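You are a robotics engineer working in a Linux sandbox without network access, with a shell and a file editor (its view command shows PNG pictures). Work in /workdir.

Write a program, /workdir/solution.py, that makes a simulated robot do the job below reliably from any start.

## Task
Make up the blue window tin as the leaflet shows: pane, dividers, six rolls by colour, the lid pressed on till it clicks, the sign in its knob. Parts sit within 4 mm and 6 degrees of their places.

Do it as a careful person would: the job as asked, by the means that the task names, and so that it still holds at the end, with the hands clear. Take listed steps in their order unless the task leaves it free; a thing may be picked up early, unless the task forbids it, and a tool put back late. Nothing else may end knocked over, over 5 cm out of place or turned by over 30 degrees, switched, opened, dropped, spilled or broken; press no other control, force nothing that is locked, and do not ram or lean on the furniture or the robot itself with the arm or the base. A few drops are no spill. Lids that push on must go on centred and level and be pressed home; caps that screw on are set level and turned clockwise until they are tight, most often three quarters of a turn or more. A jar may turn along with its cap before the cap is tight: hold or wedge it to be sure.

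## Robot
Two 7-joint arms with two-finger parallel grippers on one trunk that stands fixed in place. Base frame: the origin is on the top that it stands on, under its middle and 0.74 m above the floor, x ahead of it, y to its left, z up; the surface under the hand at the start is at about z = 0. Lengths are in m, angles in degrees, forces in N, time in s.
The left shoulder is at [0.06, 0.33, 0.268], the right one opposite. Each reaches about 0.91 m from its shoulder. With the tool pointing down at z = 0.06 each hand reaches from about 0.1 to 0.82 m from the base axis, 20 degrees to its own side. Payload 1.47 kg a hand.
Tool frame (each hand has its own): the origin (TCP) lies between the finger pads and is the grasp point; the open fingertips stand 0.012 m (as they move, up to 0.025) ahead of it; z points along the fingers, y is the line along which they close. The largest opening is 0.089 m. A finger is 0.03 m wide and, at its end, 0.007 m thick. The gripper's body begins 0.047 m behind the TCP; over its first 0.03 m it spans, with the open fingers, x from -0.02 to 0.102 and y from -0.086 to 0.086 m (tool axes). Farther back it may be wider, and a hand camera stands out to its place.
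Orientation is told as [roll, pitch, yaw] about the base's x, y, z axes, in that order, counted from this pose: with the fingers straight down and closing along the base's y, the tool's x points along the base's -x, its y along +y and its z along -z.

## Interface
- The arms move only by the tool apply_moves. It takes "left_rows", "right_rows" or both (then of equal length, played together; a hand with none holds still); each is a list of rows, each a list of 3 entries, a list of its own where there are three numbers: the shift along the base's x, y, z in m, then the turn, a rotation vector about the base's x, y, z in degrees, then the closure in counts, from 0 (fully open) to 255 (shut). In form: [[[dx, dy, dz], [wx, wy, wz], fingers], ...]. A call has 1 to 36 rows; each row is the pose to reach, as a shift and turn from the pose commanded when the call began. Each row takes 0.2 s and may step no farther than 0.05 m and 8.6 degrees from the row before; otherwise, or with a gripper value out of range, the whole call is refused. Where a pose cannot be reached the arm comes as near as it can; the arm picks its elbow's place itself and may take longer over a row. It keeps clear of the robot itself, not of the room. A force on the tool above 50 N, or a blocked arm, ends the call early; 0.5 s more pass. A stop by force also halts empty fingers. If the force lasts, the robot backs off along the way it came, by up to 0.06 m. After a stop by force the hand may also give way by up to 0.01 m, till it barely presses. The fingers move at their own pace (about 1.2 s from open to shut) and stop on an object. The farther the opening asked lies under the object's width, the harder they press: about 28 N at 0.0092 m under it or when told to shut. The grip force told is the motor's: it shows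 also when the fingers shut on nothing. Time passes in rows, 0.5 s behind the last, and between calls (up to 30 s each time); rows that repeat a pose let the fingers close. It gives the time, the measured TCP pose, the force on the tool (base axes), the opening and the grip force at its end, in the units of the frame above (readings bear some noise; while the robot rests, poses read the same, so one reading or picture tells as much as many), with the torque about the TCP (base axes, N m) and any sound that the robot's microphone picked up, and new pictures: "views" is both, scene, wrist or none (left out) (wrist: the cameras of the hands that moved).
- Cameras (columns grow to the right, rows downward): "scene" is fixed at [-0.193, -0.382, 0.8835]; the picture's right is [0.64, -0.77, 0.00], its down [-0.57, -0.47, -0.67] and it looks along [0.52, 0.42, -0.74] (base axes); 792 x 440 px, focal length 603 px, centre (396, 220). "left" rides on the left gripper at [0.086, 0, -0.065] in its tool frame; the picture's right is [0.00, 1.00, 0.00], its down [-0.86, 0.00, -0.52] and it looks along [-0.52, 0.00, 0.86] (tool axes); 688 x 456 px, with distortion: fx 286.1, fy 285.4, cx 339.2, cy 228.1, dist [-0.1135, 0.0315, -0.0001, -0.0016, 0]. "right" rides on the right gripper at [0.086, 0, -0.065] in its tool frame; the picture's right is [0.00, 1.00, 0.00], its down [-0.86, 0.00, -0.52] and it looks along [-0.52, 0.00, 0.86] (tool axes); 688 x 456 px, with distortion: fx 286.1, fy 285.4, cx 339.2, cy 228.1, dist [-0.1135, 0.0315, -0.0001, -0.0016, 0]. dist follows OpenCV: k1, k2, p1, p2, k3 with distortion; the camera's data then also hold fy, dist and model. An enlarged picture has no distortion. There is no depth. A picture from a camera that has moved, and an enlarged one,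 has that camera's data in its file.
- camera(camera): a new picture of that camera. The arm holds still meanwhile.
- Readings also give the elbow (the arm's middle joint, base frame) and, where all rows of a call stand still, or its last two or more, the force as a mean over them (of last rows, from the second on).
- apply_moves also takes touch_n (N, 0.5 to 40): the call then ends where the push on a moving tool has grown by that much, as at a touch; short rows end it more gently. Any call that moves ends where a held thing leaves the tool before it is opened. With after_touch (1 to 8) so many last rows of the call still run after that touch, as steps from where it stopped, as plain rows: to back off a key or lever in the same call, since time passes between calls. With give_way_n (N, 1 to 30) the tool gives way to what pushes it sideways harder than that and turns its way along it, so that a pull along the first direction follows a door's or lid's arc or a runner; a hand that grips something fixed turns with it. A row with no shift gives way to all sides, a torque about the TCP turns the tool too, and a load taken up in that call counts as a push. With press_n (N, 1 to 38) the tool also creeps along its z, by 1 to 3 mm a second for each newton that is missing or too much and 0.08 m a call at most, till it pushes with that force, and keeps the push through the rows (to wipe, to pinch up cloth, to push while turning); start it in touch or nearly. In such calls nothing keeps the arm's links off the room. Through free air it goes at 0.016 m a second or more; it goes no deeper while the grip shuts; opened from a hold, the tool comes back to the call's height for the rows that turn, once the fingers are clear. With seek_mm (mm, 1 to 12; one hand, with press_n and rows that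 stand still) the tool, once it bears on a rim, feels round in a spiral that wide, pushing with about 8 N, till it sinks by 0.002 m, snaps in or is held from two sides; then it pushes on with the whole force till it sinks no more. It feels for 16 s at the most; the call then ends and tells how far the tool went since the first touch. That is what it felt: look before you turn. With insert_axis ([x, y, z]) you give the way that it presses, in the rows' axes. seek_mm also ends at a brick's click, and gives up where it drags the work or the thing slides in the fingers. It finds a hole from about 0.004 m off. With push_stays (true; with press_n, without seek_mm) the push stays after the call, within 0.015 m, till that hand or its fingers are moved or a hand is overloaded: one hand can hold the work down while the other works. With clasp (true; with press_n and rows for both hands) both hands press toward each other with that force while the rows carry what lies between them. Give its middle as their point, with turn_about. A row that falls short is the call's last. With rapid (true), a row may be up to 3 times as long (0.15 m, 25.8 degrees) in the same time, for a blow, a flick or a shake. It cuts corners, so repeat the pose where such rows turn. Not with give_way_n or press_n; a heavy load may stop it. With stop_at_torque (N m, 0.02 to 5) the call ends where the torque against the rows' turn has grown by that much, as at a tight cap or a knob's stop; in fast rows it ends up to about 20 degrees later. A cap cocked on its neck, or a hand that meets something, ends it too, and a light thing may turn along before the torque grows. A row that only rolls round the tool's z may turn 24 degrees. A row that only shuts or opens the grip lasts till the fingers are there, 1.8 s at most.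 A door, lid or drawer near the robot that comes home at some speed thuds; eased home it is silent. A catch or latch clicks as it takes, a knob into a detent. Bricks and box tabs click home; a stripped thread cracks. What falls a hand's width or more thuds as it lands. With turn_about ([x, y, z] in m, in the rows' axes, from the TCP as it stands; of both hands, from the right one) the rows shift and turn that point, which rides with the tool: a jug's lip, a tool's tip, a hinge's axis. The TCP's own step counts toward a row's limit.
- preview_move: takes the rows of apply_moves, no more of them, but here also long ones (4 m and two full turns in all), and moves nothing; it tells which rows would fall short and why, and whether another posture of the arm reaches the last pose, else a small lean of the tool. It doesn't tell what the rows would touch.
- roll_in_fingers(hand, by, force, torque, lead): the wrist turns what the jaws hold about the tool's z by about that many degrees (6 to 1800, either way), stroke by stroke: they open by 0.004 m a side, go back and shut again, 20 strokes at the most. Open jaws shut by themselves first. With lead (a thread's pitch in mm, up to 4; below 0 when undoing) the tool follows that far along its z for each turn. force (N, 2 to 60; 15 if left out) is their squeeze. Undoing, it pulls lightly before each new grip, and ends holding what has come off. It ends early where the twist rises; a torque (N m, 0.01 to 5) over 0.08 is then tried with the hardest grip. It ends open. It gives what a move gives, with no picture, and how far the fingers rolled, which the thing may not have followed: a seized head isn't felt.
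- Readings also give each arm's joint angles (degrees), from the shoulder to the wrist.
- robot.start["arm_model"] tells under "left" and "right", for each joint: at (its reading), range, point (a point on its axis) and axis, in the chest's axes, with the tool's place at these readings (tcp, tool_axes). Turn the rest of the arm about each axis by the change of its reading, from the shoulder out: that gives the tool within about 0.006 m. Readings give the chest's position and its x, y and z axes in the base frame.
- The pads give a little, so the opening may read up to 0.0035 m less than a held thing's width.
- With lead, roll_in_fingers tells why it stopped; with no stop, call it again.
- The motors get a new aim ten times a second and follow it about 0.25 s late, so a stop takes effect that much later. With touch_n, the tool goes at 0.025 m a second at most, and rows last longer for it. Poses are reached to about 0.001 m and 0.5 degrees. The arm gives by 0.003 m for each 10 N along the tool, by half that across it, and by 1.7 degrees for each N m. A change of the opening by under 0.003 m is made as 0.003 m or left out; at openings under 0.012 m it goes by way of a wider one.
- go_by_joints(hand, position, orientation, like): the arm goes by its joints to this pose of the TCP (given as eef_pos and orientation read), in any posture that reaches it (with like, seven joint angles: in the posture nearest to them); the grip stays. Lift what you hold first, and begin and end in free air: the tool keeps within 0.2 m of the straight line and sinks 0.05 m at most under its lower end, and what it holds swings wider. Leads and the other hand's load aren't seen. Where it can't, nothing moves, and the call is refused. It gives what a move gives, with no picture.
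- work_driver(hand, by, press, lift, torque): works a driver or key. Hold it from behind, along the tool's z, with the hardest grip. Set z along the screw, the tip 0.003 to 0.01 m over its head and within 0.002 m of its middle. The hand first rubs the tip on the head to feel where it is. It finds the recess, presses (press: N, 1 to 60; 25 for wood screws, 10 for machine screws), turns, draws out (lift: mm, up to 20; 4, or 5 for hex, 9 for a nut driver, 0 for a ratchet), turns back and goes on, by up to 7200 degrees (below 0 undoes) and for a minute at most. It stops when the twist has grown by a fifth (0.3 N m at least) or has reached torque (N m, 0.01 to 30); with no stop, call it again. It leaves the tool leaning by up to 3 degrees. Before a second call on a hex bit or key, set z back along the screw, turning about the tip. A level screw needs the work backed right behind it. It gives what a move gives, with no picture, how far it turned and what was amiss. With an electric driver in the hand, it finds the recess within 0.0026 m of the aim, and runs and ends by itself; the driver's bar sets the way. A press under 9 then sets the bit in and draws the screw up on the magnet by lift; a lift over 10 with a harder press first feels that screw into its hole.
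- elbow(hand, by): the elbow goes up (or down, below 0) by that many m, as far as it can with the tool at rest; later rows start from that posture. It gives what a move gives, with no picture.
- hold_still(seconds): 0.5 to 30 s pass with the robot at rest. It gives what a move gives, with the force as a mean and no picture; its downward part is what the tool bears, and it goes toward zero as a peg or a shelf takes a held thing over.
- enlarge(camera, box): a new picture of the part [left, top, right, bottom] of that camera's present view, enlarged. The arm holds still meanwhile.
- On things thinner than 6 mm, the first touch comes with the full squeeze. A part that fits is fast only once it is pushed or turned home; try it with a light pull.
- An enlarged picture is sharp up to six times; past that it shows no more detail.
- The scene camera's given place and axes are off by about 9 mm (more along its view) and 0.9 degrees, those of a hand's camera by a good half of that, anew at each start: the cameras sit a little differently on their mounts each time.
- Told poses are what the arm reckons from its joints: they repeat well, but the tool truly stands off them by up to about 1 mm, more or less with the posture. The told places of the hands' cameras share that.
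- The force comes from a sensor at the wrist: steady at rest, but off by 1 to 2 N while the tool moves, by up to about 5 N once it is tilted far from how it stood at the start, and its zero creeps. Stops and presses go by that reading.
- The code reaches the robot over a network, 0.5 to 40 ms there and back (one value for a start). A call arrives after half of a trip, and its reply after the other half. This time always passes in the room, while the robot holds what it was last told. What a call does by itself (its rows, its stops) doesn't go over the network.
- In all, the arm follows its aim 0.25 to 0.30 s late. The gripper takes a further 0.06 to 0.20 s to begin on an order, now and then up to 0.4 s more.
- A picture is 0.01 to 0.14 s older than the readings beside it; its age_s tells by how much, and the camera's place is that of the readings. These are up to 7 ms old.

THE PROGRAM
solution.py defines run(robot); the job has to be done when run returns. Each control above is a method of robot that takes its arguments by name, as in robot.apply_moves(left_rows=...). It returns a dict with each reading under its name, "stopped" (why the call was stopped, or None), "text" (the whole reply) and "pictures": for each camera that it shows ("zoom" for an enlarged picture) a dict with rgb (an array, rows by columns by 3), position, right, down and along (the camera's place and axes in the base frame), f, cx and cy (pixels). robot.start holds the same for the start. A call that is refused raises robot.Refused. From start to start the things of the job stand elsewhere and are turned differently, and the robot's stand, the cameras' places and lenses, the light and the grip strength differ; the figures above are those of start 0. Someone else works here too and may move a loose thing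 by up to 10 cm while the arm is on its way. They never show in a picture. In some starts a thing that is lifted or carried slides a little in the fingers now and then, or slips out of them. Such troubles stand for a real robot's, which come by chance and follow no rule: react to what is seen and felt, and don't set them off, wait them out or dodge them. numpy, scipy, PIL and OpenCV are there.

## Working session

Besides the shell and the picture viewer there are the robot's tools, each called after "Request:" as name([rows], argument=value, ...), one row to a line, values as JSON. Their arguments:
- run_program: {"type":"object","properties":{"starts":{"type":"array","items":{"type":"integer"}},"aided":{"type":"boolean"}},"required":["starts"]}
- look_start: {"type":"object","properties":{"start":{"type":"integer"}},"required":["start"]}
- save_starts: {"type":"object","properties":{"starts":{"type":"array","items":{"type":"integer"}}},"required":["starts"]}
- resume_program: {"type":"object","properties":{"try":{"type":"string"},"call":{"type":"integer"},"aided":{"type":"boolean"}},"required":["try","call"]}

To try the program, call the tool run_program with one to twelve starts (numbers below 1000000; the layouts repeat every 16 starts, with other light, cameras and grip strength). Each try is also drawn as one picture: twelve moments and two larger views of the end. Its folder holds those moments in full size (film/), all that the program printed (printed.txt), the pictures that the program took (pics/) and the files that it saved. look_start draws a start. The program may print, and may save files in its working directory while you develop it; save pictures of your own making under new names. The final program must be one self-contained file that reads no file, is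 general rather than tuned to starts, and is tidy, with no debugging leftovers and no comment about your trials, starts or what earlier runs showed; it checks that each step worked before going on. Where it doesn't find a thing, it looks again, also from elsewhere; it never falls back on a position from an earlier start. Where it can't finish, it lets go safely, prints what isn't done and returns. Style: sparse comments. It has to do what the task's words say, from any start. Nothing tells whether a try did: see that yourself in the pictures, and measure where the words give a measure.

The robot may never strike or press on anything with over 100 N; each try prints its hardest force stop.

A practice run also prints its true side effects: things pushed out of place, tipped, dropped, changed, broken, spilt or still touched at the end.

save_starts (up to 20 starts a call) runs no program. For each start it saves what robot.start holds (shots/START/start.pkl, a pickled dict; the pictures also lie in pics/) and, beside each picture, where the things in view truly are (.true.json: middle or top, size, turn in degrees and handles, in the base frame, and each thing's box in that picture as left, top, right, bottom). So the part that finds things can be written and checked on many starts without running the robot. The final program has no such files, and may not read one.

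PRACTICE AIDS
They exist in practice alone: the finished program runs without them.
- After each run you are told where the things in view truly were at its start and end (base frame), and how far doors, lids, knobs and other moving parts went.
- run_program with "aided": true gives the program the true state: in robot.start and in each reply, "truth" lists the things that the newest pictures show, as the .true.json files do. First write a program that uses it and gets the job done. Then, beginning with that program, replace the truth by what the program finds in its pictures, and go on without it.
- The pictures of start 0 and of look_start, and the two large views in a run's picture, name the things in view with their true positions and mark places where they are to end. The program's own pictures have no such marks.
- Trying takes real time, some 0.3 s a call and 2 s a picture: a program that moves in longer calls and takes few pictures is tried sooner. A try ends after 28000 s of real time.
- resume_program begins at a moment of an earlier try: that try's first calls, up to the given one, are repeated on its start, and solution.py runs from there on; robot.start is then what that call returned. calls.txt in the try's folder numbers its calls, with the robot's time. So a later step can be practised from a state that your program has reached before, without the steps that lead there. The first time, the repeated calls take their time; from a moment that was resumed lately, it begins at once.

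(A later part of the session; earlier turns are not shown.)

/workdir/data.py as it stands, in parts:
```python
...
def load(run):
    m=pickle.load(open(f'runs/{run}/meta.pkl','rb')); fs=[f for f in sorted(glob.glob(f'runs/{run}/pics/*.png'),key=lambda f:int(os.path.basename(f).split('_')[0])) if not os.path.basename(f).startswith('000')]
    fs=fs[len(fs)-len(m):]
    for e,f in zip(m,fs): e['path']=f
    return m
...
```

Request:
run_program(starts=[390,392,393,394,395,398], aided=true)

```text
start 390: the program ran to its end; ended at 1237 s after 709 calls; force stops 0; side effects: none; picture: runs/042_start390/film.png
truly, at the start (base frame, m): blue window tin middle [0.221, 0.012, 0.045], turned -73.0 degrees; window pane middle [0.402, 0.314, 0.05], turned -81.0 degrees; long divider middle [0.353, 0.306, 0.036], turned -81.0 degrees; short divider middle [0.259, 0.26, 0.036], turned -81.0 degrees; short divider middle [0.299, 0.327, 0.036], turned -81.0 degrees; yellow sign middle [0.205, 0.282, 0.036], turned -81.0 degrees; white cracker roll middle [0.384, -0.284, 0.057], turned -73.0 degrees; white cracker roll middle [0.475, -0.358, 0.057], turned -33.0 degrees; pink cracker roll middle [0.394, -0.368, 0.057], turned -33.0 degrees; pink cracker roll middle [0.455, -0.19, 0.057], turned -113.0 degrees; green cracker roll middle [0.374, -0.199, 0.057], turned -113.0 degrees; green cracker roll middle [0.465, -0.274, 0.057], turned -73.0 degrees; blue tin lid middle [0.248, -0.308, 0.038], turned 94.0 degrees; cracker tin leaflet middle [0.579, 0.051, 0.133], turned -85.0 degrees; roll board middle [0.332, -0.29, 0.004], turned -83.0 degrees; slotted board middle [0.304, 0.298, 0.011], turned -81.0 degrees
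truly, at the end (base frame, m): blue window tin middle [0.221, 0.011, 0.045], turned -73.0 degrees; window pane middle [0.151, -0.011, 0.046], turned -73.0 degrees; long divider middle [0.223, 0.011, 0.032], turned -73.0 degrees; short divider middle [0.212, 0.046, 0.032], turned -163.0 degrees; short divider middle [0.233, -0.024, 0.032], turned 19.0 degrees; yellow sign middle [0.205, 0.281, 0.036], turned -80.0 degrees; white cracker roll middle [0.168, 0.07, 0.053], turned 52.0 degrees; white cracker roll middle [0.234, 0.091, 0.053], turned 98.0 degrees; pink cracker roll middle [0.394, -0.368, 0.057], turned -33.0 degrees; pink cracker roll middle [0.455, -0.19, 0.057], turned -113.0 degrees; green cracker roll middle [0.374, -0.199, 0.057], turned -113.0 degrees; green cracker roll middle [0.465, -0.274, 0.057], turned -73.0 degrees; blue tin lid middle [0.248, -0.308, 0.038], turned 94.0 degrees; slotted board middle [0.304, 0.298, 0.011], turned -80.0 degrees; roll board middle [0.332, -0.29, 0.004], turned -83.0 degrees
Trying again: the white roll is not in the fingers.
Trying again: the white roll is not in the fingers.
Not done: pink roll, pink roll, green roll, green roll, lid, sign

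start 392: the program ran to its end; ended at 1345 s after 741 calls; force stops 0; side effects: none; picture: runs/042_start392/film.png
truly, at the start (base frame, m): blue window tin middle [0.24, -0.13, 0.045], turned 12.0 degrees; window pane middle [0.485, 0.169, 0.05], turned -89.0 degrees; long divider middle [0.435, 0.168, 0.036], turned -89.0 degrees; short divider middle [0.336, 0.137, 0.036], turned -89.0 degrees; short divider middle [0.385, 0.198, 0.036], turned -89.0 degrees; yellow sign middle [0.285, 0.166, 0.036], turned -89.0 degrees; white cracker roll middle [0.432, -0.372, 0.057], turned -79.0 degrees; white cracker roll middle [0.606, -0.45, 0.025], turned -91.0 degrees; pink cracker roll middle [0.433, -0.457, 0.057], turned -39.0 degrees; pink cracker roll middle [0.512, -0.285, 0.057], turned -119.0 degrees; green cracker roll middle [0.43, -0.287, 0.057], turned -119.0 degrees; green cracker roll middle [0.514, -0.37, 0.057], turned -79.0 degrees; blue tin lid middle [0.3, -0.374, 0.038], turned -89.0 degrees; roll board middle [0.38, -0.373, 0.004], turned -89.0 degrees; cracker tin leaflet middle [0.648, -0.041, 0.133], turned -88.0 degrees; slotted board middle [0.385, 0.168, 0.011], turned -89.0 degrees
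truly, at the end (base frame, m): blue window tin middle [0.246, -0.134, 0.045], turned 13.0 degrees; window pane middle [0.262, -0.206, 0.046], turned 13.0 degrees; long divider middle [0.247, -0.132, 0.032], turned 13.0 degrees; short divider middle [0.213, -0.14, 0.032], turned -75.0 degrees; short divider middle [0.283, -0.124, 0.032], turned -76.0 degrees; yellow sign middle [0.286, 0.166, 0.036], turned -89.0 degrees; white cracker roll middle [0.167, -0.115, 0.053], turned 8.0 degrees; white cracker roll middle [0.185, -0.184, 0.053], turned -42.0 degrees; pink cracker roll middle [0.433, -0.457, 0.057], turned -39.0 degrees; pink cracker roll middle [0.512, -0.285, 0.057], turned -119.0 degrees; green cracker roll middle [0.43, -0.287, 0.057], turned -119.0 degrees; green cracker roll middle [0.514, -0.37, 0.057], turned -79.0 degrees; blue tin lid middle [0.3, -0.374, 0.038], turned -89.0 degrees; slotted board middle [0.386, 0.168, 0.011], turned -89.0 degrees; roll board middle [0.38, -0.373, 0.004], turned -89.0 degrees; pink food colour bottle middle [0.499, -0.917, 0.406], turned -88.0 degrees
Trying again: the white roll is not in the fingers.
Trying again: the white roll is not in the fingers.
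Trying again: there is no way to the white roll's seat.
Trying again: the left hand falls short.
Not done: pink roll, pink roll, green roll, green roll, lid, sign

start 393: the program ran to its end; ended at 1246 s after 703 calls; force stops 0; side effects: none; picture: runs/042_start393/film.png
truly, at the start (base frame, m): blue window tin middle [0.217, -0.15, 0.045], turned 115.0 degrees; window pane middle [0.45, 0.173, 0.05], turned -88.0 degrees; long divider middle [0.4, 0.171, 0.036], turned -88.0 degrees; short divider middle [0.301, 0.138, 0.036], turned -88.0 degrees; short divider middle [0.349, 0.2, 0.036], turned -88.0 degrees; yellow sign middle [0.25, 0.166, 0.036], turned -88.0 degrees; white cracker roll middle [0.405, -0.44, 0.057], turned -76.0 degrees; white cracker roll middle [0.492, -0.52, 0.057], turned -36.0 degrees; pink cracker roll middle [0.41, -0.525, 0.057], turned -36.0 degrees; pink cracker roll middle [0.484, -0.249, 0.049], turned -30.0 degrees; green cracker roll middle [0.399, -0.356, 0.057], turned -116.0 degrees; green cracker roll middle [0.486, -0.435, 0.057], turned -76.0 degrees; blue tin lid middle [0.238, -0.485, 0.037], turned -90.0 degrees; roll board middle [0.353, -0.444, 0.004], turned -86.0 degrees; cracker tin leaflet middle [0.624, -0.091, 0.133], turned -88.0 degrees; slotted board middle [0.35, 0.17, 0.011], turned -88.0 degrees
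truly, at the end (base frame, m): blue window tin middle [0.217, -0.15, 0.045], turned 114.0 degrees; window pane middle [0.283, -0.121, 0.046], turned -65.0 degrees; long divider middle [0.215, -0.15, 0.032], turned -66.0 degrees; short divider middle [0.23, -0.182, 0.032], turned 26.0 degrees; short divider middle [0.2, -0.116, 0.032], turned -154.0 degrees; yellow sign middle [0.249, 0.167, 0.036], turned -88.0 degrees; white cracker roll middle [0.405, -0.44, 0.057], turned -76.0 degrees; white cracker roll middle [0.492, -0.52, 0.057], turned -36.0 degrees; pink cracker roll middle [0.246, -0.136, 0.053], turned 168.0 degrees; pink cracker roll middle [0.183, -0.165, 0.053], turned -43.0 degrees; green cracker roll middle [0.399, -0.356, 0.057], turned -116.0 degrees; green cracker roll middle [0.486, -0.435, 0.057], turned -76.0 degrees; blue tin lid middle [0.238, -0.485, 0.037], turned -90.0 degrees; slotted board middle [0.349, 0.17, 0.011], turned -88.0 degrees; roll board middle [0.353, -0.444, 0.004], turned -86.0 degrees
Trying again: the pink roll is not in the fingers.
Trying again: the pink roll is not in the fingers.
Not done: white roll, white roll, green roll, green roll, lid, sign

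start 394: the program ran to its end; ended at 1418 s after 771 calls; force stops 0; side effects: none; picture: runs/042_start394/film.png
truly, at the start (base frame, m): blue window tin middle [0.264, 0.186, 0.045], turned 109.0 degrees; window pane middle [0.486, 0.448, 0.05], turned -98.0 degrees; long divider middle [0.437, 0.455, 0.036], turned -98.0 degrees; short divider middle [0.333, 0.438, 0.036], turned -98.0 degrees; short divider middle [0.391, 0.491, 0.036], turned -98.0 degrees; yellow sign middle [0.288, 0.475, 0.036], turned -98.0 degrees; white cracker roll middle [0.388, -0.157, 0.057], turned -84.0 degrees; white cracker roll middle [0.57, -0.303, 0.025], turned -98.0 degrees; pink cracker roll middle [0.379, -0.281, 0.057], turned 9.0 degrees; pink cracker roll middle [0.476, -0.078, 0.057], turned -124.0 degrees; green cracker roll middle [0.382, -0.056, 0.057], turned -134.0 degrees; green cracker roll middle [0.561, -0.251, 0.025], turned -98.0 degrees; blue tin lid middle [0.21, -0.143, 0.038], turned 71.0 degrees; roll board middle [0.337, -0.153, 0.004], turned -94.0 degrees; slotted board middle [0.387, 0.461, 0.011], turned -98.0 degrees; cracker tin leaflet middle [0.627, 0.192, 0.133], turned -94.0 degrees
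truly, at the end (base frame, m): blue window tin middle [0.264, 0.186, 0.045], turned 109.0 degrees; window pane middle [0.333, 0.21, 0.046], turned 109.0 degrees; long divider middle [0.263, 0.184, 0.032], turned 109.0 degrees; short divider middle [0.274, 0.151, 0.032], turned -161.0 degrees; short divider middle [0.251, 0.218, 0.032], turned -163.0 degrees; yellow sign middle [0.286, 0.475, 0.036], turned -98.0 degrees; white cracker roll middle [0.388, -0.157, 0.057], turned -84.0 degrees; white cracker roll middle [0.57, -0.303, 0.025], turned -98.0 degrees; pink cracker roll middle [0.379, -0.281, 0.057], turned 9.0 degrees; pink cracker roll middle [0.476, -0.078, 0.057], turned -124.0 degrees; green cracker roll middle [0.272, 0.264, 0.053], turned -125.0 degrees; green cracker roll middle [0.206, 0.242, 0.053], turned -176.0 degrees; blue tin lid middle [0.21, -0.143, 0.038], turned 71.0 degrees; roll board middle [0.337, -0.153, 0.004], turned -94.0 degrees; slotted board middle [0.385, 0.462, 0.011], turned -98.0 degrees
Trying again: the long divider is not in the fingers.
Trying again: the green roll is not in the fingers.
Trying again: the green roll is not in the fingers.
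Trying again: the green roll seems to have been moved.
Trying again: the hand met something beside the green roll.
Not done: white roll, white roll, pink roll, pink roll, lid, sign

start 395: the program ran to its end; ended at 848 s after 469 calls; force stops 0; side effects: none; picture: runs/042_start395/film.png
truly, at the start (base frame, m): blue window tin middle [0.225, 0.076, 0.045], turned 165.0 degrees; window pane middle [0.387, 0.421, 0.05], turned -79.0 degrees; long divider middle [0.338, 0.411, 0.036], turned -79.0 degrees; short divider middle [0.245, 0.362, 0.036], turned -79.0 degrees; short divider middle [0.283, 0.431, 0.036], turned -79.0 degrees; yellow sign middle [0.191, 0.382, 0.036], turned -79.0 degrees; white cracker roll middle [0.394, -0.194, 0.057], turned -75.0 degrees; white cracker roll middle [0.513, -0.371, 0.025], turned 8.0 degrees; pink cracker roll middle [0.402, -0.279, 0.057], turned -35.0 degrees; pink cracker roll middle [0.468, -0.102, 0.057], turned -115.0 degrees; green cracker roll middle [0.386, -0.11, 0.057], turned -115.0 degrees; green cracker roll middle [0.476, -0.187, 0.057], turned -75.0 degrees; blue tin lid middle [0.263, -0.206, 0.038], turned -85.0 degrees; cracker tin leaflet middle [0.583, 0.134, 0.133], turned -85.0 degrees; roll board middle [0.342, -0.199, 0.004], turned -85.0 degrees; slotted board middle [0.289, 0.401, 0.011], turned -79.0 degrees
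truly, at the end (base frame, m): blue window tin middle [0.225, 0.076, 0.045], turned 166.0 degrees; window pane middle [0.242, 0.146, 0.046], turned 166.0 degrees; long divider middle [0.224, 0.073, 0.032], turned 166.0 degrees; short divider middle [0.189, 0.082, 0.032], turned -104.0 degrees; short divider middle [0.316, 0.389, 0.024], turned -114.0 degrees; yellow sign middle [0.192, 0.381, 0.036], turned -78.0 degrees; white cracker roll middle [0.394, -0.194, 0.057], turned -75.0 degrees; white cracker roll middle [0.513, -0.371, 0.025], turned 8.0 degrees; pink cracker roll middle [0.402, -0.279, 0.057], turned -35.0 degrees; pink cracker roll middle [0.468, -0.102, 0.057], turned -115.0 degrees; green cracker roll middle [0.386, -0.11, 0.057], turned -115.0 degrees; green cracker roll middle [0.476, -0.187, 0.057], turned -75.0 degrees; blue tin lid middle [0.263, -0.206, 0.038], turned -85.0 degrees; slotted board middle [0.29, 0.401, 0.011], turned -78.0 degrees; roll board middle [0.342, -0.199, 0.004], turned -85.0 degrees
Trying again: the short divider is not in the fingers.
Trying again: the short divider seems to have been moved.
Trying again: the short divider is not in the fingers.
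Trying again: the hand met something beside the short divider.
Not done: short divider, white roll, white roll, pink roll, pink roll, green roll, green roll, lid, sign

start 398: the program ran to its end; ended at 1239 s after 663 calls; force stops 0; side effects: none; picture: runs/042_start398/film.png
truly, at the start (base frame, m): blue window tin middle [0.25, 0.144, 0.045], turned -175.0 degrees; window pane middle [0.452, 0.444, 0.05], turned -94.0 degrees; long divider middle [0.402, 0.447, 0.036], turned -94.0 degrees; short divider middle [0.3, 0.424, 0.036], turned -94.0 degrees; short divider middle [0.354, 0.48, 0.036], turned -94.0 degrees; yellow sign middle [0.252, 0.457, 0.036], turned -94.0 degrees; white cracker roll middle [0.394, -0.136, 0.057], turned -79.0 degrees; white cracker roll middle [0.477, -0.22, 0.057], turned -39.0 degrees; pink cracker roll middle [0.395, -0.221, 0.057], turned -39.0 degrees; pink cracker roll middle [0.475, -0.05, 0.057], turned -119.0 degrees; green cracker roll middle [0.393, -0.051, 0.057], turned -119.0 degrees; green cracker roll middle [0.476, -0.135, 0.057], turned -79.0 degrees; blue tin lid middle [0.216, -0.148, 0.038], turned 173.0 degrees; roll board middle [0.342, -0.137, 0.004], turned -89.0 degrees; cracker tin leaflet middle [0.612, 0.185, 0.133], turned -90.0 degrees; slotted board middle [0.352, 0.451, 0.011], turned -94.0 degrees
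truly, at the end (base frame, m): blue window tin middle [0.251, 0.145, 0.045], turned -175.0 degrees; window pane middle [0.244, 0.217, 0.046], turned -175.0 degrees; long divider middle [0.252, 0.144, 0.032], turned -175.0 degrees; short divider middle [0.288, 0.147, 0.032], turned 94.0 degrees; short divider middle [0.216, 0.14, 0.032], turned 95.0 degrees; yellow sign middle [0.249, 0.456, 0.036], turned -93.0 degrees; white cracker roll middle [0.428, 0.263, 0.025], turned 98.0 degrees; white cracker roll middle [0.324, 0.119, 0.053], turned -29.0 degrees; pink cracker roll middle [0.395, -0.221, 0.057], turned -39.0 degrees; pink cracker roll middle [0.475, -0.05, 0.057], turned -119.0 degrees; green cracker roll middle [0.393, -0.054, 0.057], turned -119.0 degrees; green cracker roll middle [0.476, -0.135, 0.057], turned -79.0 degrees; blue tin lid middle [0.216, -0.148, 0.038], turned 173.0 degrees; slotted board middle [0.348, 0.45, 0.011], turned -93.0 degrees; roll board middle [0.342, -0.137, 0.004], turned -89.0 degrees
Trying again: the white roll is not in the fingers.
Trying again: the white roll is not in the fingers.
Not done: white roll, white roll, pink roll, pink roll, green roll, green roll, lid, sign
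```

```bash
cd /workdir; cat lg.sh; grep -n -E "DROP|TROUBLE|RESULT|pick|find_fallen|nudge|check|END" runs/042_start398/log.txt | cut -c1-230 | tail -32
```

```text
#!/bin/sh
# lg.sh run pattern
grep -v "review\|calibrate\|recover\|tin_in_place\|END mem" runs/$1/log.txt | sed -n "/$2/,\$p" | sed 's/\[\(0\.[0-9]*\), [0-9., ]*\]/[\1..]/; s/ apply_moves//; s/stopped in row [0-9]* ([a-z]* hand)://' | cut -c1-170 | head -${3:-40}
7:   156 pick:pane #89 left [0.91] cost 1 tilt 0 0.0028 
11:   205 check:pane #114 True [0.66, 0.88] [-0.0 1.4 -3.0][-0.0 0.2 0.2] vs truth [-1.8 -0.7 -3.0] tilt 0
14:   244 pick:long_divider #133 left [0.88] cost 1 tilt 0 0.0028 
18:   294 check:long_divider #158 True [0.93, 0.93] [0.0 -1.0 -0.3][0.0 -0.3 0.0] vs truth [-0.8 -1.8 -0.3] tilt 0
21:   334 pick:short_divider #179 left [0.9] cost 10 tilt 0 0.0028 
25:   381 check:short_divider #203 True [0.97, 0.97] [0.0 0.2 1.8][-0.0 0.2 0.1] vs truth [-1.6 0.6 1.8] tilt 0
28:   420 pick:short_divider #222 left [1.0] cost 10 tilt 0 0.0028 
32:   469 check:short_divider #248 True [0.98, 0.98] [0.0 0.3 0.8][-0.0 0.1 -0.0] vs truth [-0.9 0.2 0.8] tilt 0
36:   531 pick:white_roll #280 right [0.65] cost 2 tilt 0 0.0496 
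37:   540 DROP white roll 10 [343.4 88.5 239.9][-169.8 -0.7 76.9]
38:   541 TROUBLE #286 set_in:white_roll the white roll is not in the fingers []
40:   559 check:white_roll #298 False [0.21, 0.31, 0.33, 0.32, 0.27, 0.22] False 
43:   618 find_fallen:white_roll #336 [0.54, 0.54, 0.52, 0.34, 0.38, 0.37] None 
44:   618 find_fallen:white_roll #336 [0.71, 0.7, 0.7, 0.71, 0.7, 0.71] [283.2 149.6 85.2][60.2 86.4 168.8] vs truth [-0.1 0.9 3.0] tilt 90
47:   694 pick:white_roll #371 left [0.53] cost 0 tilt 0 0.0488 [-8.0 0.4 0.0][3.2 90.0 0.0]
53:   784 check:white_roll #419 False [0.89, 0.89] [-3.7 -0.2 0.2][0.0 0.0 0.0] vs truth [0.8 -0.2 0.2] tilt 0
57:   840 pick:white_roll #453 left [0.87] cost 5 tilt 15 0.0496 
60:   888 check:white_roll #476 False [0.76, 0.77] [-2.9 0.4 0.0][0.0 0.0 -0.0] vs truth [-1.6 0.3 0.0] tilt 0
63:   925 pick:white_roll #495 left [0.87] cost 5 tilt 15 0.05 
66:   973 check:white_roll #518 False [0.78, 0.78] [-3.3 -0.1 0.0][0.0 0.0 0.0] vs truth [-1.8 0.6 0.0] tilt 0
69:  1010 pick:white_roll #537 left [0.88] cost 5 tilt 15 0.0492 
72:  1058 check:white_roll #560 True [0.8, 0.78] [-2.1 0.1 0.2][0.0 0.0 0.0] vs truth [-1.8 1.0 0.2] tilt 0
74:  1084 check:white_roll #574 True [0.88, 0.88] [-1.9 0.2 0.1][0.0 0.0 0.0] vs truth [0.6 0.4 0.1] tilt 0
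77:  1119 pick:white_roll #592 right [0.77] cost 2 tilt 0 0.0496 
78:  1128 DROP white roll 6 [329.3 108.3 239.9][-178.4 6.2 113.9]
79:  1129 TROUBLE #598 set_in:white_roll the white roll is not in the fingers []
81:  1149 check:white_roll #610 False [0.86, 0.85] [-4.6 -1.4 0.5][0.0 0.0 0.0] vs truth [0.9 0.7 0.5] tilt 0
82:  1149 check:white_roll #610 False [0.25, 0.31, 0.3, 0.33, 0.35, 0.35] False 
85:  1208 find_fallen:white_roll #648 [0.78, 0.33, 0.33, 0.3, 0.35, 0.33] [324.6 120.1 53.2][0.0 0.0 0.0] vs truth [0.6 1.1 0.2] tilt 0
87:  1237 RESULT [('pane', 1, True), ('long divider', 1, True), ('short divider', 1, True), ('short divider', 1, True), ('white roll', 6, False), ('white roll', 2, False)]
88:  1239 END mem 395 [('white roll', 6), ('white roll', 2), ('pink roll', 0), ('pink roll', 0), ('green roll', 0), ('green roll', 0), ('lid', 0), ('sign', 0)]
```

```bash
cd /workdir && grep -n -v -E "review|tin_in_place|overview" runs/042_start395/log.txt | cut -c1-260 | tail -60
```

```text
1:     0 MODE way4
2:    65 calibrate #42 ('left', [0.71, 0.71, 0.71, 0.71, 0.71, 0.71, 0.37, 0.42, 0.41, 0.89, 0.89, 0.89, 0.89, 0.89, 0.89, 0.89, 0.47, 0.89], '[-0.8 1.7 6.7]', '[-0.2 0.2 0.1]', '[225.2 77.8 0.0][0.0 0.0 165.6]', 'vs truth [0.2 -0.3 -0.0] tilt 0')
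3:    96 calibrate #60 ('right', [0.89, 0.89, 0.89, 0.89, 0.89, 0.89, 0.89, 0.89, 0.89, 0.71, 0.42, 0.71, 0.71, 0.36, 0.71, 0.71, 0.71, 0.71], '[2.9 -6.1 -2.8]', '[0.3 0.6 -0.2]', '[225.0 78.2 0.0][0.0 0.0 165.2]', 'vs truth [0.5 -0.6 -0.0] tilt 0')
4:    96 find_parts #60  missing: 
6:   145 inspect:pane #85 left [0.92, 0.82, 0.82, 0.15, 0.1] [386.9 421.0 7.9][0.0 0.0 101.7] vs truth [0.0 0.1 -0.1] tilt 0
7:   167 pick:pane #94 left [0.98] cost 1 tilt 0 0.003 
9:   196   #103 apply_moves left [243.2 146.5 92.8] F [-0.6, -0.2, 0.9] w 0.003 stopped in row 35 (left hand): touch
10:   196 lower #103 [-0.1 -0.1 -0.2][-0.1 -0.1 0.1]
11:   220 check:pane #121 True [0.76, 0.64] [-0.0 -0.4 -0.7][0.0 -0.1 0.2] vs truth [0.3 -0.1 -0.7] tilt 0
13:   237 inspect:long_divider #131 left [0.84, 0.82, 0.81, 0.02, 0.05] [339.6 411.5 8.3][-2.2 0.1 101.7] vs truth [0.2 -0.6 0.3] tilt 0
14:   260 pick:long_divider #140 left [1.0] cost 1 tilt 2 0.003 
16:   289   #149 apply_moves left [224.2 73.9 65.3] F [0.0, -0.2, 0.4] w 0.003 stopped in row 36 (left hand): touch
17:   289 lower #149 [-0.2 0.1 0.3][-0.0 -0.0 -0.0]
18:   313 check:long_divider #167 True [0.96, 0.96] [0.0 -0.1 -0.0][0.0 -0.2 -0.0] vs truth [-0.1 0.3 -0.0] tilt 0
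20:   329 inspect:short_divider #177 left [0.84, 0.82, 0.8, 0.07, 0.08] [284.0 431.2 7.6][0.0 0.0 101.9] vs truth [-0.0 -1.0 -0.4] tilt 0
21:   352 pick:short_divider #186 left [1.0] cost 10 tilt 0 0.003 
22:   354   #187 go_by_joints left [321.6 378.0 243.6] F [-0.1, 0.0, -0.2] w 0.0 heard: thud | stopped (left hand): the held thing left the tool
23:   354 TROUBLE #187 set_in:short_divider the short divider is not in the fingers []
24:   354 recover #187 
25:   389 find_parts #214 short divider None  missing: short divider
26:   415 find_fallen:short_divider #226 [0.7, 0.7, 0.7, 0.7, 0.7, 0.7] [260.7 410.2 27.5][94.9 0.8 84.6] vs truth [1.6 1.3 1.3] tilt 90
28:   464 inspect:short_divider #252 left [0.93, 0.8, 0.8, 0.09, 0.15] [247.1 362.1 8.0][0.0 0.0 102.0] vs truth [0.1 -0.1 -0.0] tilt 0
29:   486 pick:short_divider #263 left [0.96] cost 14 tilt 25 0.003 
31:   501 lower #271 [0.1 -0.8 74.9][-0.0 -0.1 -0.1]
32:   514 lower #274 [0.7 -0.6 21.7][-0.0 -0.1 -0.1]
33:   541 check:short_divider #292 True [1.0, 1.0] [0.0 -0.6 -0.1][0.0 0.1 0.4] vs truth [0.1 -0.5 -0.1] tilt 0
36:   584 inspect:short_divider #323 left [0.66, 0.64, 0.65, 0.67, 0.68, 0.69, 0.69, 0.7, 0.53] [316.5 404.6 22.2][-67.1 0.3 84.8] vs truth [1.2 -9.5 1.0] tilt 90
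37:   598 TROUBLE #328 pick:short_divider the short divider seems to have been moved [0.47]
38:   601 recover #330 
40:   642 inspect:short_divider #360 left [0.6, 0.61, 0.72, 0.87, 0.83, 0.79, 0.75, 0.7, 0.48] [315.2 404.5 26.3][-92.9 0.8 84.9] vs truth [0.9 -0.9 0.7] tilt 90
41:   667 pick:short_divider #369 left [0.96] cost 6 tilt 1 0.0562 [-48.0 -17.5 26.9][-87.0 0.0 0.0]
42:   669   #370 go_by_joints left [306.4 336.3 246.0] F [-0.1, -0.4, -0.2] w 0.0466 heard: thud | stopped (left hand): the held thing left the tool
43:   673 TROUBLE #372 hand_over:short_divider the short divider is not in the fingers []
44:   673 recover #372 
45:   714 find_parts #400 short divider None  missing: short divider
46:   738 find_fallen:short_divider #413 [0.69, 0.69, 0.69, 0.69, 0.69, 0.7] [292.4 400.7 27.9][95.2 0.9 66.4] vs truth [1.2 1.5 1.5] tilt 90
48:   794 inspect:short_divider #441 left [0.69, 0.69, 0.77, 0.82, 0.8, 0.76, 0.77, 0.72, 0.58] [342.2 378.5 25.6][-92.4 0.8 66.6] vs truth [0.8 -0.5 -0.2] tilt 90
49:   814   #447 apply_moves left [335.0 434.2 39.9] F [-1.2, -0.8, 1.5] w 0.0648 stopped in row 35 (left hand): touch
50:   816 TROUBLE #448 pick:short_divider the hand met something beside the short divider [0.83]
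51:   819 recover #450 
53:   844 RESULT [('pane', 1, True), ('long divider', 1, True), ('short divider', 6, False), ('short divider', 1, True), ('green roll', 0, False), ('green roll', 0, False)]
54:   848 END mem 406 [('short divider', 6), ('white roll', 0), ('white roll', 0), ('pink roll', 0), ('pink roll', 0), ('green roll', 0), ('green roll', 0), ('lid', 0), ('sign', 0)]
```

```bash
cd /workdir && cat runs/042_start398/log.txt | cut -c1-240 | sed -n 1,80p
```

```text
     0 MODE way4
    64 calibrate #42 ('left', [0.91, 0.91, 0.91, 0.91, 0.91, 0.91, 0.91, 0.44, 0.91, 0.72, 0.72, 0.71, 0.72, 0.38, 0.71, 0.42, 0.39, 0.72], '[7.8 1.9 -3.7]', '[0.2 -0.2 0.4]', '[250.7 148.1 0.0][0.0 0.0 -175.3]', 'vs truth [-1.0 -2.5 -0.0] 
    93 calibrate #58 ('right', [0.89, 0.89, 0.89, 0.89, 0.89, 0.89, 0.89, 0.48, 0.89, 0.7, 0.7, 0.7, 0.7, 0.7, 0.7, 0.7, 0.54, 0.7], '[1.3 2.9 12.4]', '[0.1 0.0 0.3]', '[249.9 145.3 0.0][0.0 0.0 -175.1]', 'vs truth [0.0 0.2 -0.0] tilt 0')
    93 find_parts #58  missing: 
   118 review #70 left 0.93 [250.6 148.1 0.0][0.0 0.0 -175.3] vs truth [-0.9 -2.5 -0.0] tilt 0
   134 inspect:pane #80 left [0.85, 0.85, 0.81, 0.11, 0.16] [451.1 445.8 7.3][0.0 0.0 86.4] vs truth [1.7 1.0 -0.7] tilt 0
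   156 pick:pane #89 left [0.91] cost 1 tilt 0 0.0028 
   159 tin_in_place #93 (np.True_, [0.81])
   184   #98 apply_moves left [244.7 218.3 92.1] F [0.2, 0.7, 0.5] w 0.0028 stopped in row 36 (left hand): touch
   184 lower #98 [0.4 0.6 -0.9][0.1 -0.2 -0.1]
   205 check:pane #114 True [0.66, 0.88] [-0.0 1.4 -3.0][-0.0 0.2 0.2] vs truth [-1.8 -0.7 -3.0] tilt 0
   205 review:pane #114 left 0.94 [250.3 148.5 0.0][0.0 0.0 -175.5] vs truth [-0.6 -2.0 -0.0] tilt 0
   221 inspect:long_divider #124 left [0.89, 0.82, 0.76, 0.05, 0.04] [400.4 448.8 7.9][0.0 0.0 86.4] vs truth [1.7 1.7 -0.1] tilt 0
   244 pick:long_divider #133 left [0.88] cost 1 tilt 0 0.0028 
   248 tin_in_place #137 (np.True_, [0.9])
   273   #142 apply_moves left [250.6 144.3 64.6] F [0.0, 0.2, 1.0] w 0.0028 stopped in row 36 (left hand): touch
   273 lower #142 [0.4 0.2 -0.4][-0.0 -0.3 -0.1]
   294 check:long_divider #158 True [0.93, 0.93] [0.0 -1.0 -0.3][0.0 -0.3 0.0] vs truth [-0.8 -1.8 -0.3] tilt 0
   294 review:long_divider #158 left 0.94 [250.3 148.9 0.0][0.0 0.0 -175.6] vs truth [-0.6 -2.4 -0.0] tilt 0
   312 inspect:short_divider #170 left [0.87, 0.81, 0.8, 0.05, 0.08] [297.7 425.3 7.6][0.0 0.0 86.4] vs truth [1.2 1.4 -0.4] tilt 0
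   334 pick:short_divider #179 left [0.9] cost 10 tilt 0 0.0028 
   338 tin_in_place #182 (np.True_, [0.86])
   347 lower #185 [0.1 -0.0 74.3][-0.2 -0.0 0.1]
   360 lower #188 [-0.3 0.0 21.8][-0.1 0.1 0.0]
   381 check:short_divider #203 True [0.97, 0.97] [0.0 0.2 1.8][-0.0 0.2 0.1] vs truth [-1.6 0.6 1.8] tilt 0
   381 review:short_divider #203 left 0.94 [250.9 148.9 0.0][0.0 0.0 -175.5] vs truth [-1.2 -2.3 -0.0] tilt 0
   397 inspect:short_divider #213 left [0.86, 0.82, 0.8, 0.06, 0.04] [349.6 481.7 7.6][0.0 0.0 86.2] vs truth [1.5 2.5 -0.4] tilt 0
   420 pick:short_divider #222 left [1.0] cost 10 tilt 0 0.0028 
   425 tin_in_place #226 (np.True_, [0.92])
   433 lower #229 [-0.0 0.0 75.4][0.1 0.1 -0.3]
   447 lower #232 [-0.6 0.2 22.3][0.1 0.2 -0.3]
   469 check:short_divider #248 True [0.98, 0.98] [0.0 0.3 0.8][-0.0 0.1 -0.0] vs truth [-0.9 0.2 0.8] tilt 0
   469 review:short_divider #248 left 0.91 [250.5 148.9 0.0][0.0 0.0 -175.5] vs truth [-0.8 -2.3 -0.0] tilt 0
   496 review #262 right 0.89 [250.2 146.3 0.0][0.0 0.0 -175.3] vs truth [-0.3 0.2 -0.0] tilt 0
   510 inspect:white_roll #271 right [0.86] [476.8 -220.2 56.5][0.0 0.0 0.0] vs truth [-0.2 -0.2 -0.5] tilt 0
   531 pick:white_roll #280 right [0.65] cost 2 tilt 0 0.0496 
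   540 DROP white roll 10 [343.4 88.5 239.9][-169.8 -0.7 76.9]
   541 TROUBLE #286 set_in:white_roll the white roll is not in the fingers []
   541 recover #286 
   559 check:white_roll #298 False [0.21, 0.31, 0.33, 0.32, 0.27, 0.22] False 
   559 review:white_roll #298 right 0.84 [250.1 146.4 0.0][0.0 0.0 -175.2] vs truth [-0.2 0.1 -0.0] tilt 0
   593 find_parts #323 white roll None  missing: white roll
   618 find_fallen:white_roll #336 [0.54, 0.54, 0.52, 0.34, 0.38, 0.37] None 
   618 find_fallen:white_roll #336 [0.71, 0.7, 0.7, 0.71, 0.7, 0.71] [283.2 149.6 85.2][60.2 86.4 168.8] vs truth [-0.1 0.9 3.0] tilt 90
   657 review #349 right 0.8 [250.1 146.2 0.0][0.0 0.0 -175.1] vs truth [-0.2 0.3 -0.0] tilt 0
   673 inspect:white_roll #361 left [0.49] [287.1 150.2 84.0][98.2 86.8 -152.0] vs truth [0.8 -3.1 2.3] tilt 90
   694 pick:white_roll #371 left [0.53] cost 0 tilt 0 0.0488 [-8.0 0.4 0.0][3.2 90.0 0.0]
   700    crinkles 0.0844 [0.74]
   708    crinkles 0.0060 [0.47]
   736 hand_over:white_roll #397 ([0.74, 0.47, 0.79], '[0.0 0.0 51.5][180.0 0.0 180.0]')
   740 tin_in_place #400 (np.True_, [0.9])
   764 lower #405 [0.1 -0.2 3.9][-0.2 0.0 -0.3]
   784 check:white_roll #419 False [0.89, 0.89] [-3.7 -0.2 0.2][0.0 0.0 0.0] vs truth [0.8 -0.2 0.2] tilt 0
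   784 review:white_roll #419 right 0.83 [250.0 146.3 0.0][0.0 0.0 -175.1] vs truth [-0.1 0.2 -0.0] tilt 0
   802 review #432 left 0.92 [250.7 149.0 0.0][0.0 0.0 -175.5] vs truth [-1.0 -2.5 -0.0] tilt 0
   818 inspect:white_roll #443 left [0.77] [324.8 119.7 52.9][0.0 0.0 -85.1] vs truth [-1.7 -0.1 -0.1] tilt 0
   840 pick:white_roll #453 left [0.87] cost 5 tilt 15 0.0496 
   844 tin_in_place #456 (np.True_, [0.83])
   867 lower #461 [0.3 0.3 3.4][0.2 -0.1 0.1]
   888 check:white_roll #476 False [0.76, 0.77] [-2.9 0.4 0.0][0.0 0.0 -0.0] vs truth [-1.6 0.3 0.0] tilt 0
   888 review:white_roll #476 left 0.93 [250.9 149.0 0.0][0.0 0.0 -175.5] vs truth [-1.2 -2.4 -0.0] tilt 0
   904 inspect:white_roll #486 left [0.76] [325.9 118.6 52.9][0.0 0.0 -85.5] vs truth [-1.6 0.1 -0.1] tilt 0
   925 pick:white_roll #495 left [0.87] cost 5 tilt 15 0.05 
   929 tin_in_place #498 (np.True_, [0.83])
   953 lower #503 [0.2 0.1 3.6][-0.0 0.0 0.0]
   973 check:white_roll #518 False [0.78, 0.78] [-3.3 -0.1 0.0][0.0 0.0 0.0] vs truth [-1.8 0.6 0.0] tilt 0
   973 review:white_roll #518 left 0.93 [250.7 148.9 0.0][0.0 0.0 -175.5] vs truth [-1.0 -2.4 -0.0] tilt 0
   989 inspect:white_roll #528 left [0.78] [325.2 118.8 52.6][0.0 0.0 -85.5] vs truth [-1.8 0.3 -0.4] tilt 0
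  1010 pick:white_roll #537 left [0.88] cost 5 tilt 15 0.0492 
  1013 tin_in_place #540 (np.True_, [0.83])
  1037 lower #545 [-0.1 0.7 4.2][0.1 -0.1 -0.1]
  1058 check:white_roll #560 True [0.8, 0.78] [-2.1 0.1 0.2][0.0 0.0 0.0] vs truth [-1.8 1.0 0.2] tilt 0
  1058 review:white_roll #560 left 0.92 [251.6 148.8 0.0][0.0 0.0 -175.3] vs truth [-0.9 -2.3 -0.0] tilt 0
  1084 check:white_roll #574 True [0.88, 0.88] [-1.9 0.2 0.1][0.0 0.0 0.0] vs truth [0.6 0.4 0.1] tilt 0
  1084 review #574 right 0.9 [251.1 146.4 0.0][0.0 0.0 -175.1] vs truth [-0.2 0.1 -0.0] tilt 0
  1099 inspect:white_roll #583 right [0.89] [393.7 -136.4 56.6][0.0 0.0 0.0] vs truth [-0.3 -0.4 -0.4] tilt 0
  1119 pick:white_roll #592 right [0.77] cost 2 tilt 0 0.0496 
  1128 DROP white roll 6 [329.3 108.3 239.9][-178.4 6.2 113.9]
  1129 TROUBLE #598 set_in:white_roll the white roll is not in the fingers []
  1129 recover #598 
```

```bash
cd /workdir && sed -n 444,466p runs/042_start398/calls.txt | cut -c1-260; python3 - <<'E'
import pickle,numpy as np
m=pickle.load(open('runs/042_start398/meta.pkl','rb'))
for e in m:
    if 440<e['n']<550 and ('pick' in e['tag'] or 'tin_in_place' in e['tag']):
        s=e['state'];print(e['n'],e['tag'],s['left_eef_pos'],s['left_orientation'])
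E
```

```text
444 819.8 s go_by_joints
445 823.9 s go_by_joints
446 825.6 s apply_moves
447 829.7 s apply_moves
448 830.8 s hold_still
449 830.8 s camera
450 836.0 s apply_moves
451 837.8 s apply_moves
452 838.5 s apply_moves
453 840.1 s apply_moves
454 842.7 s go_by_joints
455 843.7 s hold_still
456 843.7 s enlarge
457 844.8 s apply_moves
458 845.5 s apply_moves
459 853.3 s apply_moves
460 861.0 s apply_moves
461 867.4 s apply_moves
462 868.8 s apply_moves
463 870.3 s apply_moves
464 872.1 s apply_moves
465 875.7 s go_by_joints
466 876.6 s go_by_joints
449 pick:white_roll [0.3277, 0.1216, 0.1516] [-0.1, -15.2, -145.4]
456 set_in:white_roll tin_in_place [0.3259, 0.112, 0.2399] [0.1, -15.2, 94.6]
491 pick:white_roll [0.3286, 0.1205, 0.1517] [-0.1, -15.0, -145.7]
498 set_in:white_roll tin_in_place [0.3263, 0.1121, 0.2399] [-0.1, -15.0, 94.6]
533 pick:white_roll [0.3279, 0.1208, 0.1512] [0.1, -14.9, -145.6]
540 set_in:white_roll tin_in_place [0.3259, 0.1121, 0.2397] [0.0, -15.2, 94.6]
```

```bash
cd /workdir && for s in 390 392 393 394; do echo == $s; ./lg.sh 042_start$s "DROP" 70 | grep -v "crinkles\|find_parts\|lower #" | cut -c1-200; done
```

```text
== 390
   559 DROP white roll 10 [251.5 76.1 239.9][169.9 0.3 36.0]
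   560 TROUBLE #314 set_in:white_roll the white roll is not in the fingers []
   583 check:white_roll #330 False [0.31..] False 
   646 find_fallen:white_roll #371 [0.64..] [177.0 -2.3 52.2][0.0 0.0 0.0] vs truth [0.0 -1.3 -0.8] tilt 180
   695 inspect:white_roll #401 left [0.56] [176.2 -1.2 51.5][0.0 0.0 0.0] vs truth [-0.8 -0.2 -1.5] tilt 180
   714 pick:white_roll #410 left [0.54] cost 2 tilt 0 0.0497 
   767 check:white_roll #438 True [0.56..] [-0.8 0.7 -1.8][0.0 0.0 0.0] vs truth [-0.9 0.7 -1.8] tilt 180
   794 check:white_roll #455 True [0.63..] [-0.9 0.3 -1.5][0.0 0.0 -0.0] vs truth [1.5 -0.3 -1.5] tilt 180
   809 inspect:white_roll #465 right [0.85] [384.1 -283.7 56.2][0.0 0.0 0.0] vs truth [0.1 0.3 -0.8] tilt 0
   828 pick:white_roll #474 right [0.91] cost 1 tilt 0 0.0497 
   833   #477 right [194.6 11.6 240.1] F [-0.3, 0.1, 0.0] w 0.0616 heard: thud
   837 DROP white roll 12 [194.6 11.6 240.0][-172.4 9.1 5.3]
   837 TROUBLE #480 set_in:white_roll the white roll is not in the fingers []
   859 check:white_roll #496 True [0.62..] [-0.9 0.1 -1.1][0.0 0.0 -0.0] vs truth [1.4 -0.6 -1.1] tilt 180
   859 check:white_roll #496 False [0.23..] False 
   926 find_fallen:white_roll #540 [0.64..] [187.9 -18.9 75.4][-26.9 -45.4 140.7] vs truth [-1.2 -1.2 1.3] tilt 50
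   954 check:white_roll #555 True [0.58..] [-0.9 0.5 -1.3][0.0 0.0 -0.0] vs truth [-0.9 0.5 -1.3] tilt 180
   985 inspect:white_roll #572 right [0.64] [188.0 -18.6 74.6][-26.8 -44.9 140.4] vs truth [-1.6 -1.2 0.6] tilt 50
  1008 pick:white_roll #583 right [0.69] cost 9 tilt 13 0.0504 [10.2 -7.5 44.8][-180.0 60.0 -36.4]
  1031   #589 right [452.9 -49.5 44.4] F [-1.9, 0.9, 0.0] w 0.0501  touch
  1032   #590 right [453.3 -49.5 44.3] F [-1.1, 1.1, -0.6] w 0.0501  touch
  1099 check:white_roll #632 True [0.57..] [-0.8 0.6 -1.3][0.0 0.0 -0.0] vs truth [-0.7 0.3 -1.3] tilt 180
  1121 inspect:white_roll #644 right [0.58] [408.2 -48.7 24.2][-178.8 89.9 -178.0] vs truth [0.8 -1.7 1.1] tilt 90
  1144 pick:white_roll #653 right [0.67] cost 1 tilt 0 0.0488 [-8.0 -0.0 -0.0][-180.0 -90.0 0.0]
  1182 hand_over:white_roll #679 ([0.52..], '[0.0 0.0 51.5][180.0 0.0 180.0]')
  1230 check:white_roll #706 True [0.58..] [-0.6 0.8 -1.5][0.0 0.0 0.0] vs truth [-0.6 0.8 -1.5] tilt 180
  1230 check:white_roll #706 True [0.85..] [-0.3 0.0 -0.3][0.0 0.0 0.0] vs truth [-1.1 -0.1 -0.3] tilt 0
  1230 RESULT [('pane', 1, True), ('long divider', 1, True), ('short divider', 1, True), ('short divider', 1, True), ('white roll', 2, True), ('white roll', 3, True)]
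== 392
   537 DROP white roll 4 [233.2 -171.2 240.1][-179.2 -3.6 81.4]
   538 TROUBLE #277 set_in:white_roll the white roll is not in the fingers []
   555 check:white_roll #291 False [0.31..] False 
   622 find_fallen:white_roll #335 [0.92..] [245.9 -162.3 53.3][0.0 0.0 0.0] vs truth [-0.1 -0.3 0.3] tilt 0
   665 inspect:white_roll #361 right [0.91] [245.9 -162.2 52.8][0.0 0.0 0.0] vs truth [-0.1 -0.2 -0.2] tilt 0
   687 pick:white_roll #372 right [0.85] cost 1 tilt 0 0.0497 
   735 check:white_roll #398 True [0.82..] [0.8 -0.1 -0.4][0.0 0.0 0.0] vs truth [0.4 0.1 -0.4] tilt 0
   754 check:white_roll #410 True [0.85..] [1.7 0.2 -0.9][0.0 0.0 -0.0] vs truth [0.2 0.5 -0.9] tilt 0
   776 inspect:white_roll #422 right [0.56] [606.8 -451.3 24.1][0.5 87.5 -0.1] vs truth [0.9 -1.3 0.8] tilt 90
   800 pick:white_roll #431 right [0.71] cost 1 tilt 2 0.0486 [-8.0 0.0 0.0][180.0 -90.0 0.0]
   838 hand_over:white_roll #457 ([0.51..], '[0.0 0.0 51.5][180.0 0.0 180.0]')
   841   REFUSED #459 go_by_joints left [ 0.175 -0.172  0.25 ] [  0.  -0. 125.] it found no way there; nothing moved
   846 DROP white roll 8 [299.5 -172.2 249.6][180.0 -0.1 -55.3]
   847 TROUBLE #463 set_in:white_roll the white roll is not in the fingers []
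   870 check:white_roll #477 True [0.9..] [0.9 -0.1 -0.2][0.0 0.0 0.0] vs truth [0.2 0.1 -0.2] tilt 0
   870 check:white_roll #477 False [0.25..] False 
   932 find_fallen:white_roll #517 [0.62..] [302.1 -135.7 81.0][-7.4 71.8 100.3] vs truth [-0.7 -1.5 1.2] tilt 73
   952 check:white_roll #528 True [0.82..] [1.5 0.3 -1.1][0.0 0.0 -0.0] vs truth [0.1 0.6 -1.1] tilt 0
   978 inspect:white_roll #542 right [0.59] [301.0 -136.0 81.4][-6.7 72.5 100.0] vs truth [-1.0 -0.3 1.3] tilt 73
   998 pick:white_roll #551 right [0.74] cost 3 tilt 17 0.0497 [-8.0 -0.3 0.0][-2.1 90.0 0.0]
  1038 hand_over:white_roll #577 ([0.81..], '[0.0 0.0 51.5][180.0 0.0 180.0]')
  1041   REFUSED #579 go_by_joints left [ 0.176 -0.179  0.24 ] [  0.  -0. 102.] it found no way there; nothing moved
  1041   REFUSED #580 go_by_joints left [ 0.176 -0.179  0.24 ] [  0.  -0. 102.] it found no way there; nothing moved
  1041   REFUSED #581 go_by_joints left [ 0.176 -0.179  0.24 ] [  0.  -0. 102.] it found no way there; nothing moved
  1041 TROUBLE #581 set_in:white_roll there is no way to the white roll's seat []
  1083 check:white_roll #601 True [0.83..] [1.7 0.3 -0.9][0.0 0.0 -0.0] vs truth [0.1 0.5 -0.9] tilt 0
  1098 inspect:white_roll #610 left [0.92] [337.1 419.6 48.2][0.0 0.0 180.0] vs truth [-0.1 0.4 -0.8] tilt 0
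  1113 TROUBLE #617 pick:white_roll the left hand falls short [0.86]
  1135 check:white_roll #630 True [0.83..] [1.6 0.3 -0.9][0.0 0.0 0.0] vs truth [0.1 0.6 -0.9] tilt 0
  1150 inspect:white_roll #639 left [0.88] [337.0 419.7 48.3][0.0 0.0 180.0] vs truth [-0.0 0.3 -0.7] tilt 0
  1170 pick:white_roll #648 left [0.98] cost 12 tilt 35 0.0493 
  1196   #657 left [176.2 -169.8 139.4] F [-2.8, 0.8, 1.6] w 0.0493  touch
  1218 check:white_roll #672 True [0.88..] [0.1 1.2 -0.6][0.0 0.0 0.0] vs truth [-0.4 0.1 -0.6] tilt 0
  1218 check:white_roll #672 False [0.42..] [-2.5 10.8 -0.4][0.0 0.0 0.0] vs truth [-0.5 -0.3 -0.4] tilt 0
  1246 check:white_roll #687 True [0.86..] [-0.2 1.0 -0.4][0.0 0.0 -0.0] vs truth [-0.2 0.0 -0.4] tilt 0
  1268 inspect:white_roll #702 right [0.86] [174.5 -188.0 53.0][0.0 0.0 103.2] vs truth [-0.1 -0.5 -0.0] tilt 0
  1292 pick:white_roll #713 right [0.87] cost 3 tilt 15 0.0493 
  1342 check:white_roll #739 True [0.88..] [-0.2 0.8 -0.1][0.0 0.0 0.0] vs truth [0.0 -0.1 -0.1] tilt 0
  1342 check:white_roll #739 True [0.91..] [-1.1 -0.6 0.2][0.0 0.0 0.0] vs truth [0.3 0.5 0.2] tilt 0
  1342 RESULT [('pane', 1, True), ('long divider', 1, True), ('short divider', 1, True), ('short divider', 1, True), ('white roll', 2, True), ('white roll', 5, True)]
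== 393
   539 DROP pink roll 8 [258.5 -196.6 239.4][178.1 -7.3 12.0]
   540 TROUBLE #287 set_in:pink_roll the pink roll is not in the fingers []
   558 check:pink_roll #301 False [0.24..] False 
   624 find_fallen:pink_roll #343 [0.79..] [281.2 -191.7 89.8][10.8 38.8 41.8] vs truth [-0.3 0.2 0.8] tilt 40
   665 inspect:pink_roll #368 right [0.83] [280.9 -191.9 89.9][11.5 38.4 41.7] vs truth [-0.6 0.3 0.7] tilt 40
   683 pick:pink_roll #377 right [0.56] cost 1 tilt 40 0.0499 
   734 check:pink_roll #402 True [0.94..] [-0.7 0.0 -0.1][0.0 0.0 0.0] vs truth [0.0 -0.0 -0.1] tilt 0
   750 inspect:pink_roll #412 right [0.87] [410.1 -524.8 56.3][0.0 0.0 0.0] vs truth [0.1 0.2 -0.7] tilt 0
   769 pick:pink_roll #421 right [0.97] cost 1 tilt 0 0.0499 
   776 DROP pink roll 6 [294.7 -224.9 240.3][179.4 6.4 11.0]
   777 TROUBLE #427 set_in:pink_roll the pink roll is not in the fingers []
   797 check:pink_roll #440 False [0.91..] [4.0 -2.3 -0.6][0.0 0.0 0.0] vs truth [0.4 -0.4 -0.6] tilt 0
   797 check:pink_roll #440 False [0.24..] False 
   859 find_fallen:pink_roll #480 [0.93..] [178.0 -164.5 52.7][0.0 0.0 0.0] vs truth [-1.0 0.5 -0.3] tilt 0
   929 find_fallen:pink_roll #523 [0.92..] [178.6 -164.9 52.7][0.0 0.0 0.0] vs truth [-0.4 0.1 -0.3] tilt 0
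   975 inspect:pink_roll #551 right [0.87] [178.8 -164.7 52.6][0.0 0.0 0.0] vs truth [-0.2 0.3 -0.4] tilt 0
   996 pick:pink_roll #562 right [0.9] cost 0 tilt 0 0.0499 
  1043 check:pink_roll #586 True [0.89..] [0.3 -0.7 -0.4][0.0 0.0 0.0] vs truth [0.3 -0.4 -0.4] tilt 0
  1062 check:pink_roll #600 True [0.8..] [-0.3 -0.9 1.2][0.0 0.0 -0.0] vs truth [-0.0 -1.5 1.2] tilt 0
  1062 check:pink_roll #600 False [0.2..] False 
  1134 find_fallen:pink_roll #643 [0.27..] [280.5 -211.3 52.6][0.0 0.0 0.0] vs truth [-0.5 0.7 -0.4] tilt 0
  1158 check:pink_roll #655 True [0.92..] [0.3 -0.7 -0.3][0.0 0.0 -0.0] vs truth [0.2 -0.5 -0.3] tilt 0
  1175 inspect:pink_roll #667 right [0.91] [280.7 -211.5 52.3][0.0 0.0 0.0] vs truth [-0.3 0.5 -0.7] tilt 0
  1193 pick:pink_roll #676 right [0.83] cost 7 tilt 15 0.0496 
  1243 check:pink_roll #701 True [0.92..] [0.3 -0.7 -0.4][0.0 0.0 0.0] vs truth [0.3 -0.3 -0.4] tilt 0
  1243 check:pink_roll #701 True [0.92..] [0.8 -1.4 -0.4][0.0 0.0 0.0] vs truth [0.0 -0.7 -0.4] tilt 0
  1243 RESULT [('pane', 1, True), ('long divider', 1, True), ('short divider', 1, True), ('short divider', 1, True), ('pink roll', 3, True), ('pink roll', 3, True)]
== 394
  1036 DROP green roll 12 [288.0 248.8 240.1][169.5 5.1 44.7]
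  1036 TROUBLE #549 set_in:green_roll the green roll is not in the fingers []
  1057 check:green_roll #561 True [0.85..] [-0.0 -0.8 -0.1][0.0 0.0 -0.0] vs truth [0.4 -0.0 -0.1] tilt 0
  1057 check:green_roll #561 False [0.39..] False 
  1119 find_fallen:green_roll #599 [0.76..] [270.7 268.0 90.5][12.7 38.4 127.4] vs truth [-0.0 -1.0 0.8] tilt 40
  1144 check:green_roll #610 True [0.78..] [-0.3 -0.4 -0.1][0.0 0.0 -0.0] vs truth [-0.5 -0.6 -0.1] tilt 0
  1162 inspect:green_roll #623 left [0.76] [270.8 268.0 89.8][12.8 38.5 127.4] vs truth [0.4 -1.2 0.3] tilt 40
  1174 TROUBLE #630 pick:green_roll the green roll seems to have been moved [0.45]
  1193 check:green_roll #644 True [0.8..] [-0.1 -0.4 -0.1][0.0 0.0 -0.0] vs truth [-0.3 -0.8 -0.1] tilt 0
  1212 inspect:green_roll #657 left [0.76] [270.8 268.1 89.5][12.7 38.4 127.4] vs truth [0.5 -1.3 0.1] tilt 40
  1233 pick:green_roll #668 left [0.44] cost 1 tilt 40 0.0496 
  1277 check:green_roll #690 True [0.83..] [-0.1 -0.6 -0.1][0.0 0.0 0.0] vs truth [-0.3 -0.7 -0.1] tilt 0
  1277 check:green_roll #690 False [0.87..] [-3.1 -1.4 -0.2][0.0 0.0 0.0] vs truth [-0.0 -0.4 -0.2] tilt 0
  1296 inspect:green_roll #703 left [0.79] [274.7 267.2 53.0][0.0 0.0 -161.0] vs truth [0.2 -0.3 0.0] tilt 0
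  1312   #710 left [274.9 267.0 110.5] F [-0.5, 0.0, 0.7] w 0.064  touch
  1314 TROUBLE #711 pick:green_roll the hand met something beside the green roll [0.92]
  1330 check:green_roll #724 True [0.86..] [-0.0 -0.6 0.1][0.0 0.0 -0.0] vs truth [-0.1 -0.8 0.1] tilt 0
  1349 inspect:green_roll #737 left [0.78] [274.7 267.1 52.9][0.0 0.0 -161.0] vs truth [0.2 -0.2 -0.1] tilt 0
  1367 pick:green_roll #747 left [0.82] cost 3 tilt 15 0.0496 
  1412 check:green_roll #768 True [0.79..] [-0.1 -0.6 -0.2][0.0 0.0 -0.0] vs truth [-0.2 -0.9 -0.2] tilt 0
  1412 check:green_roll #768 True [0.86..] [-0.2 0.0 -0.2][0.0 0.0 -0.0] vs truth [-0.9 -1.0 -0.2] tilt 0
  1412 RESULT [('pane', 1, True), ('long divider', 2, True), ('short divider', 1, True), ('short divider', 1, True), ('green roll', 3, True), ('green roll', 5, True)]
```

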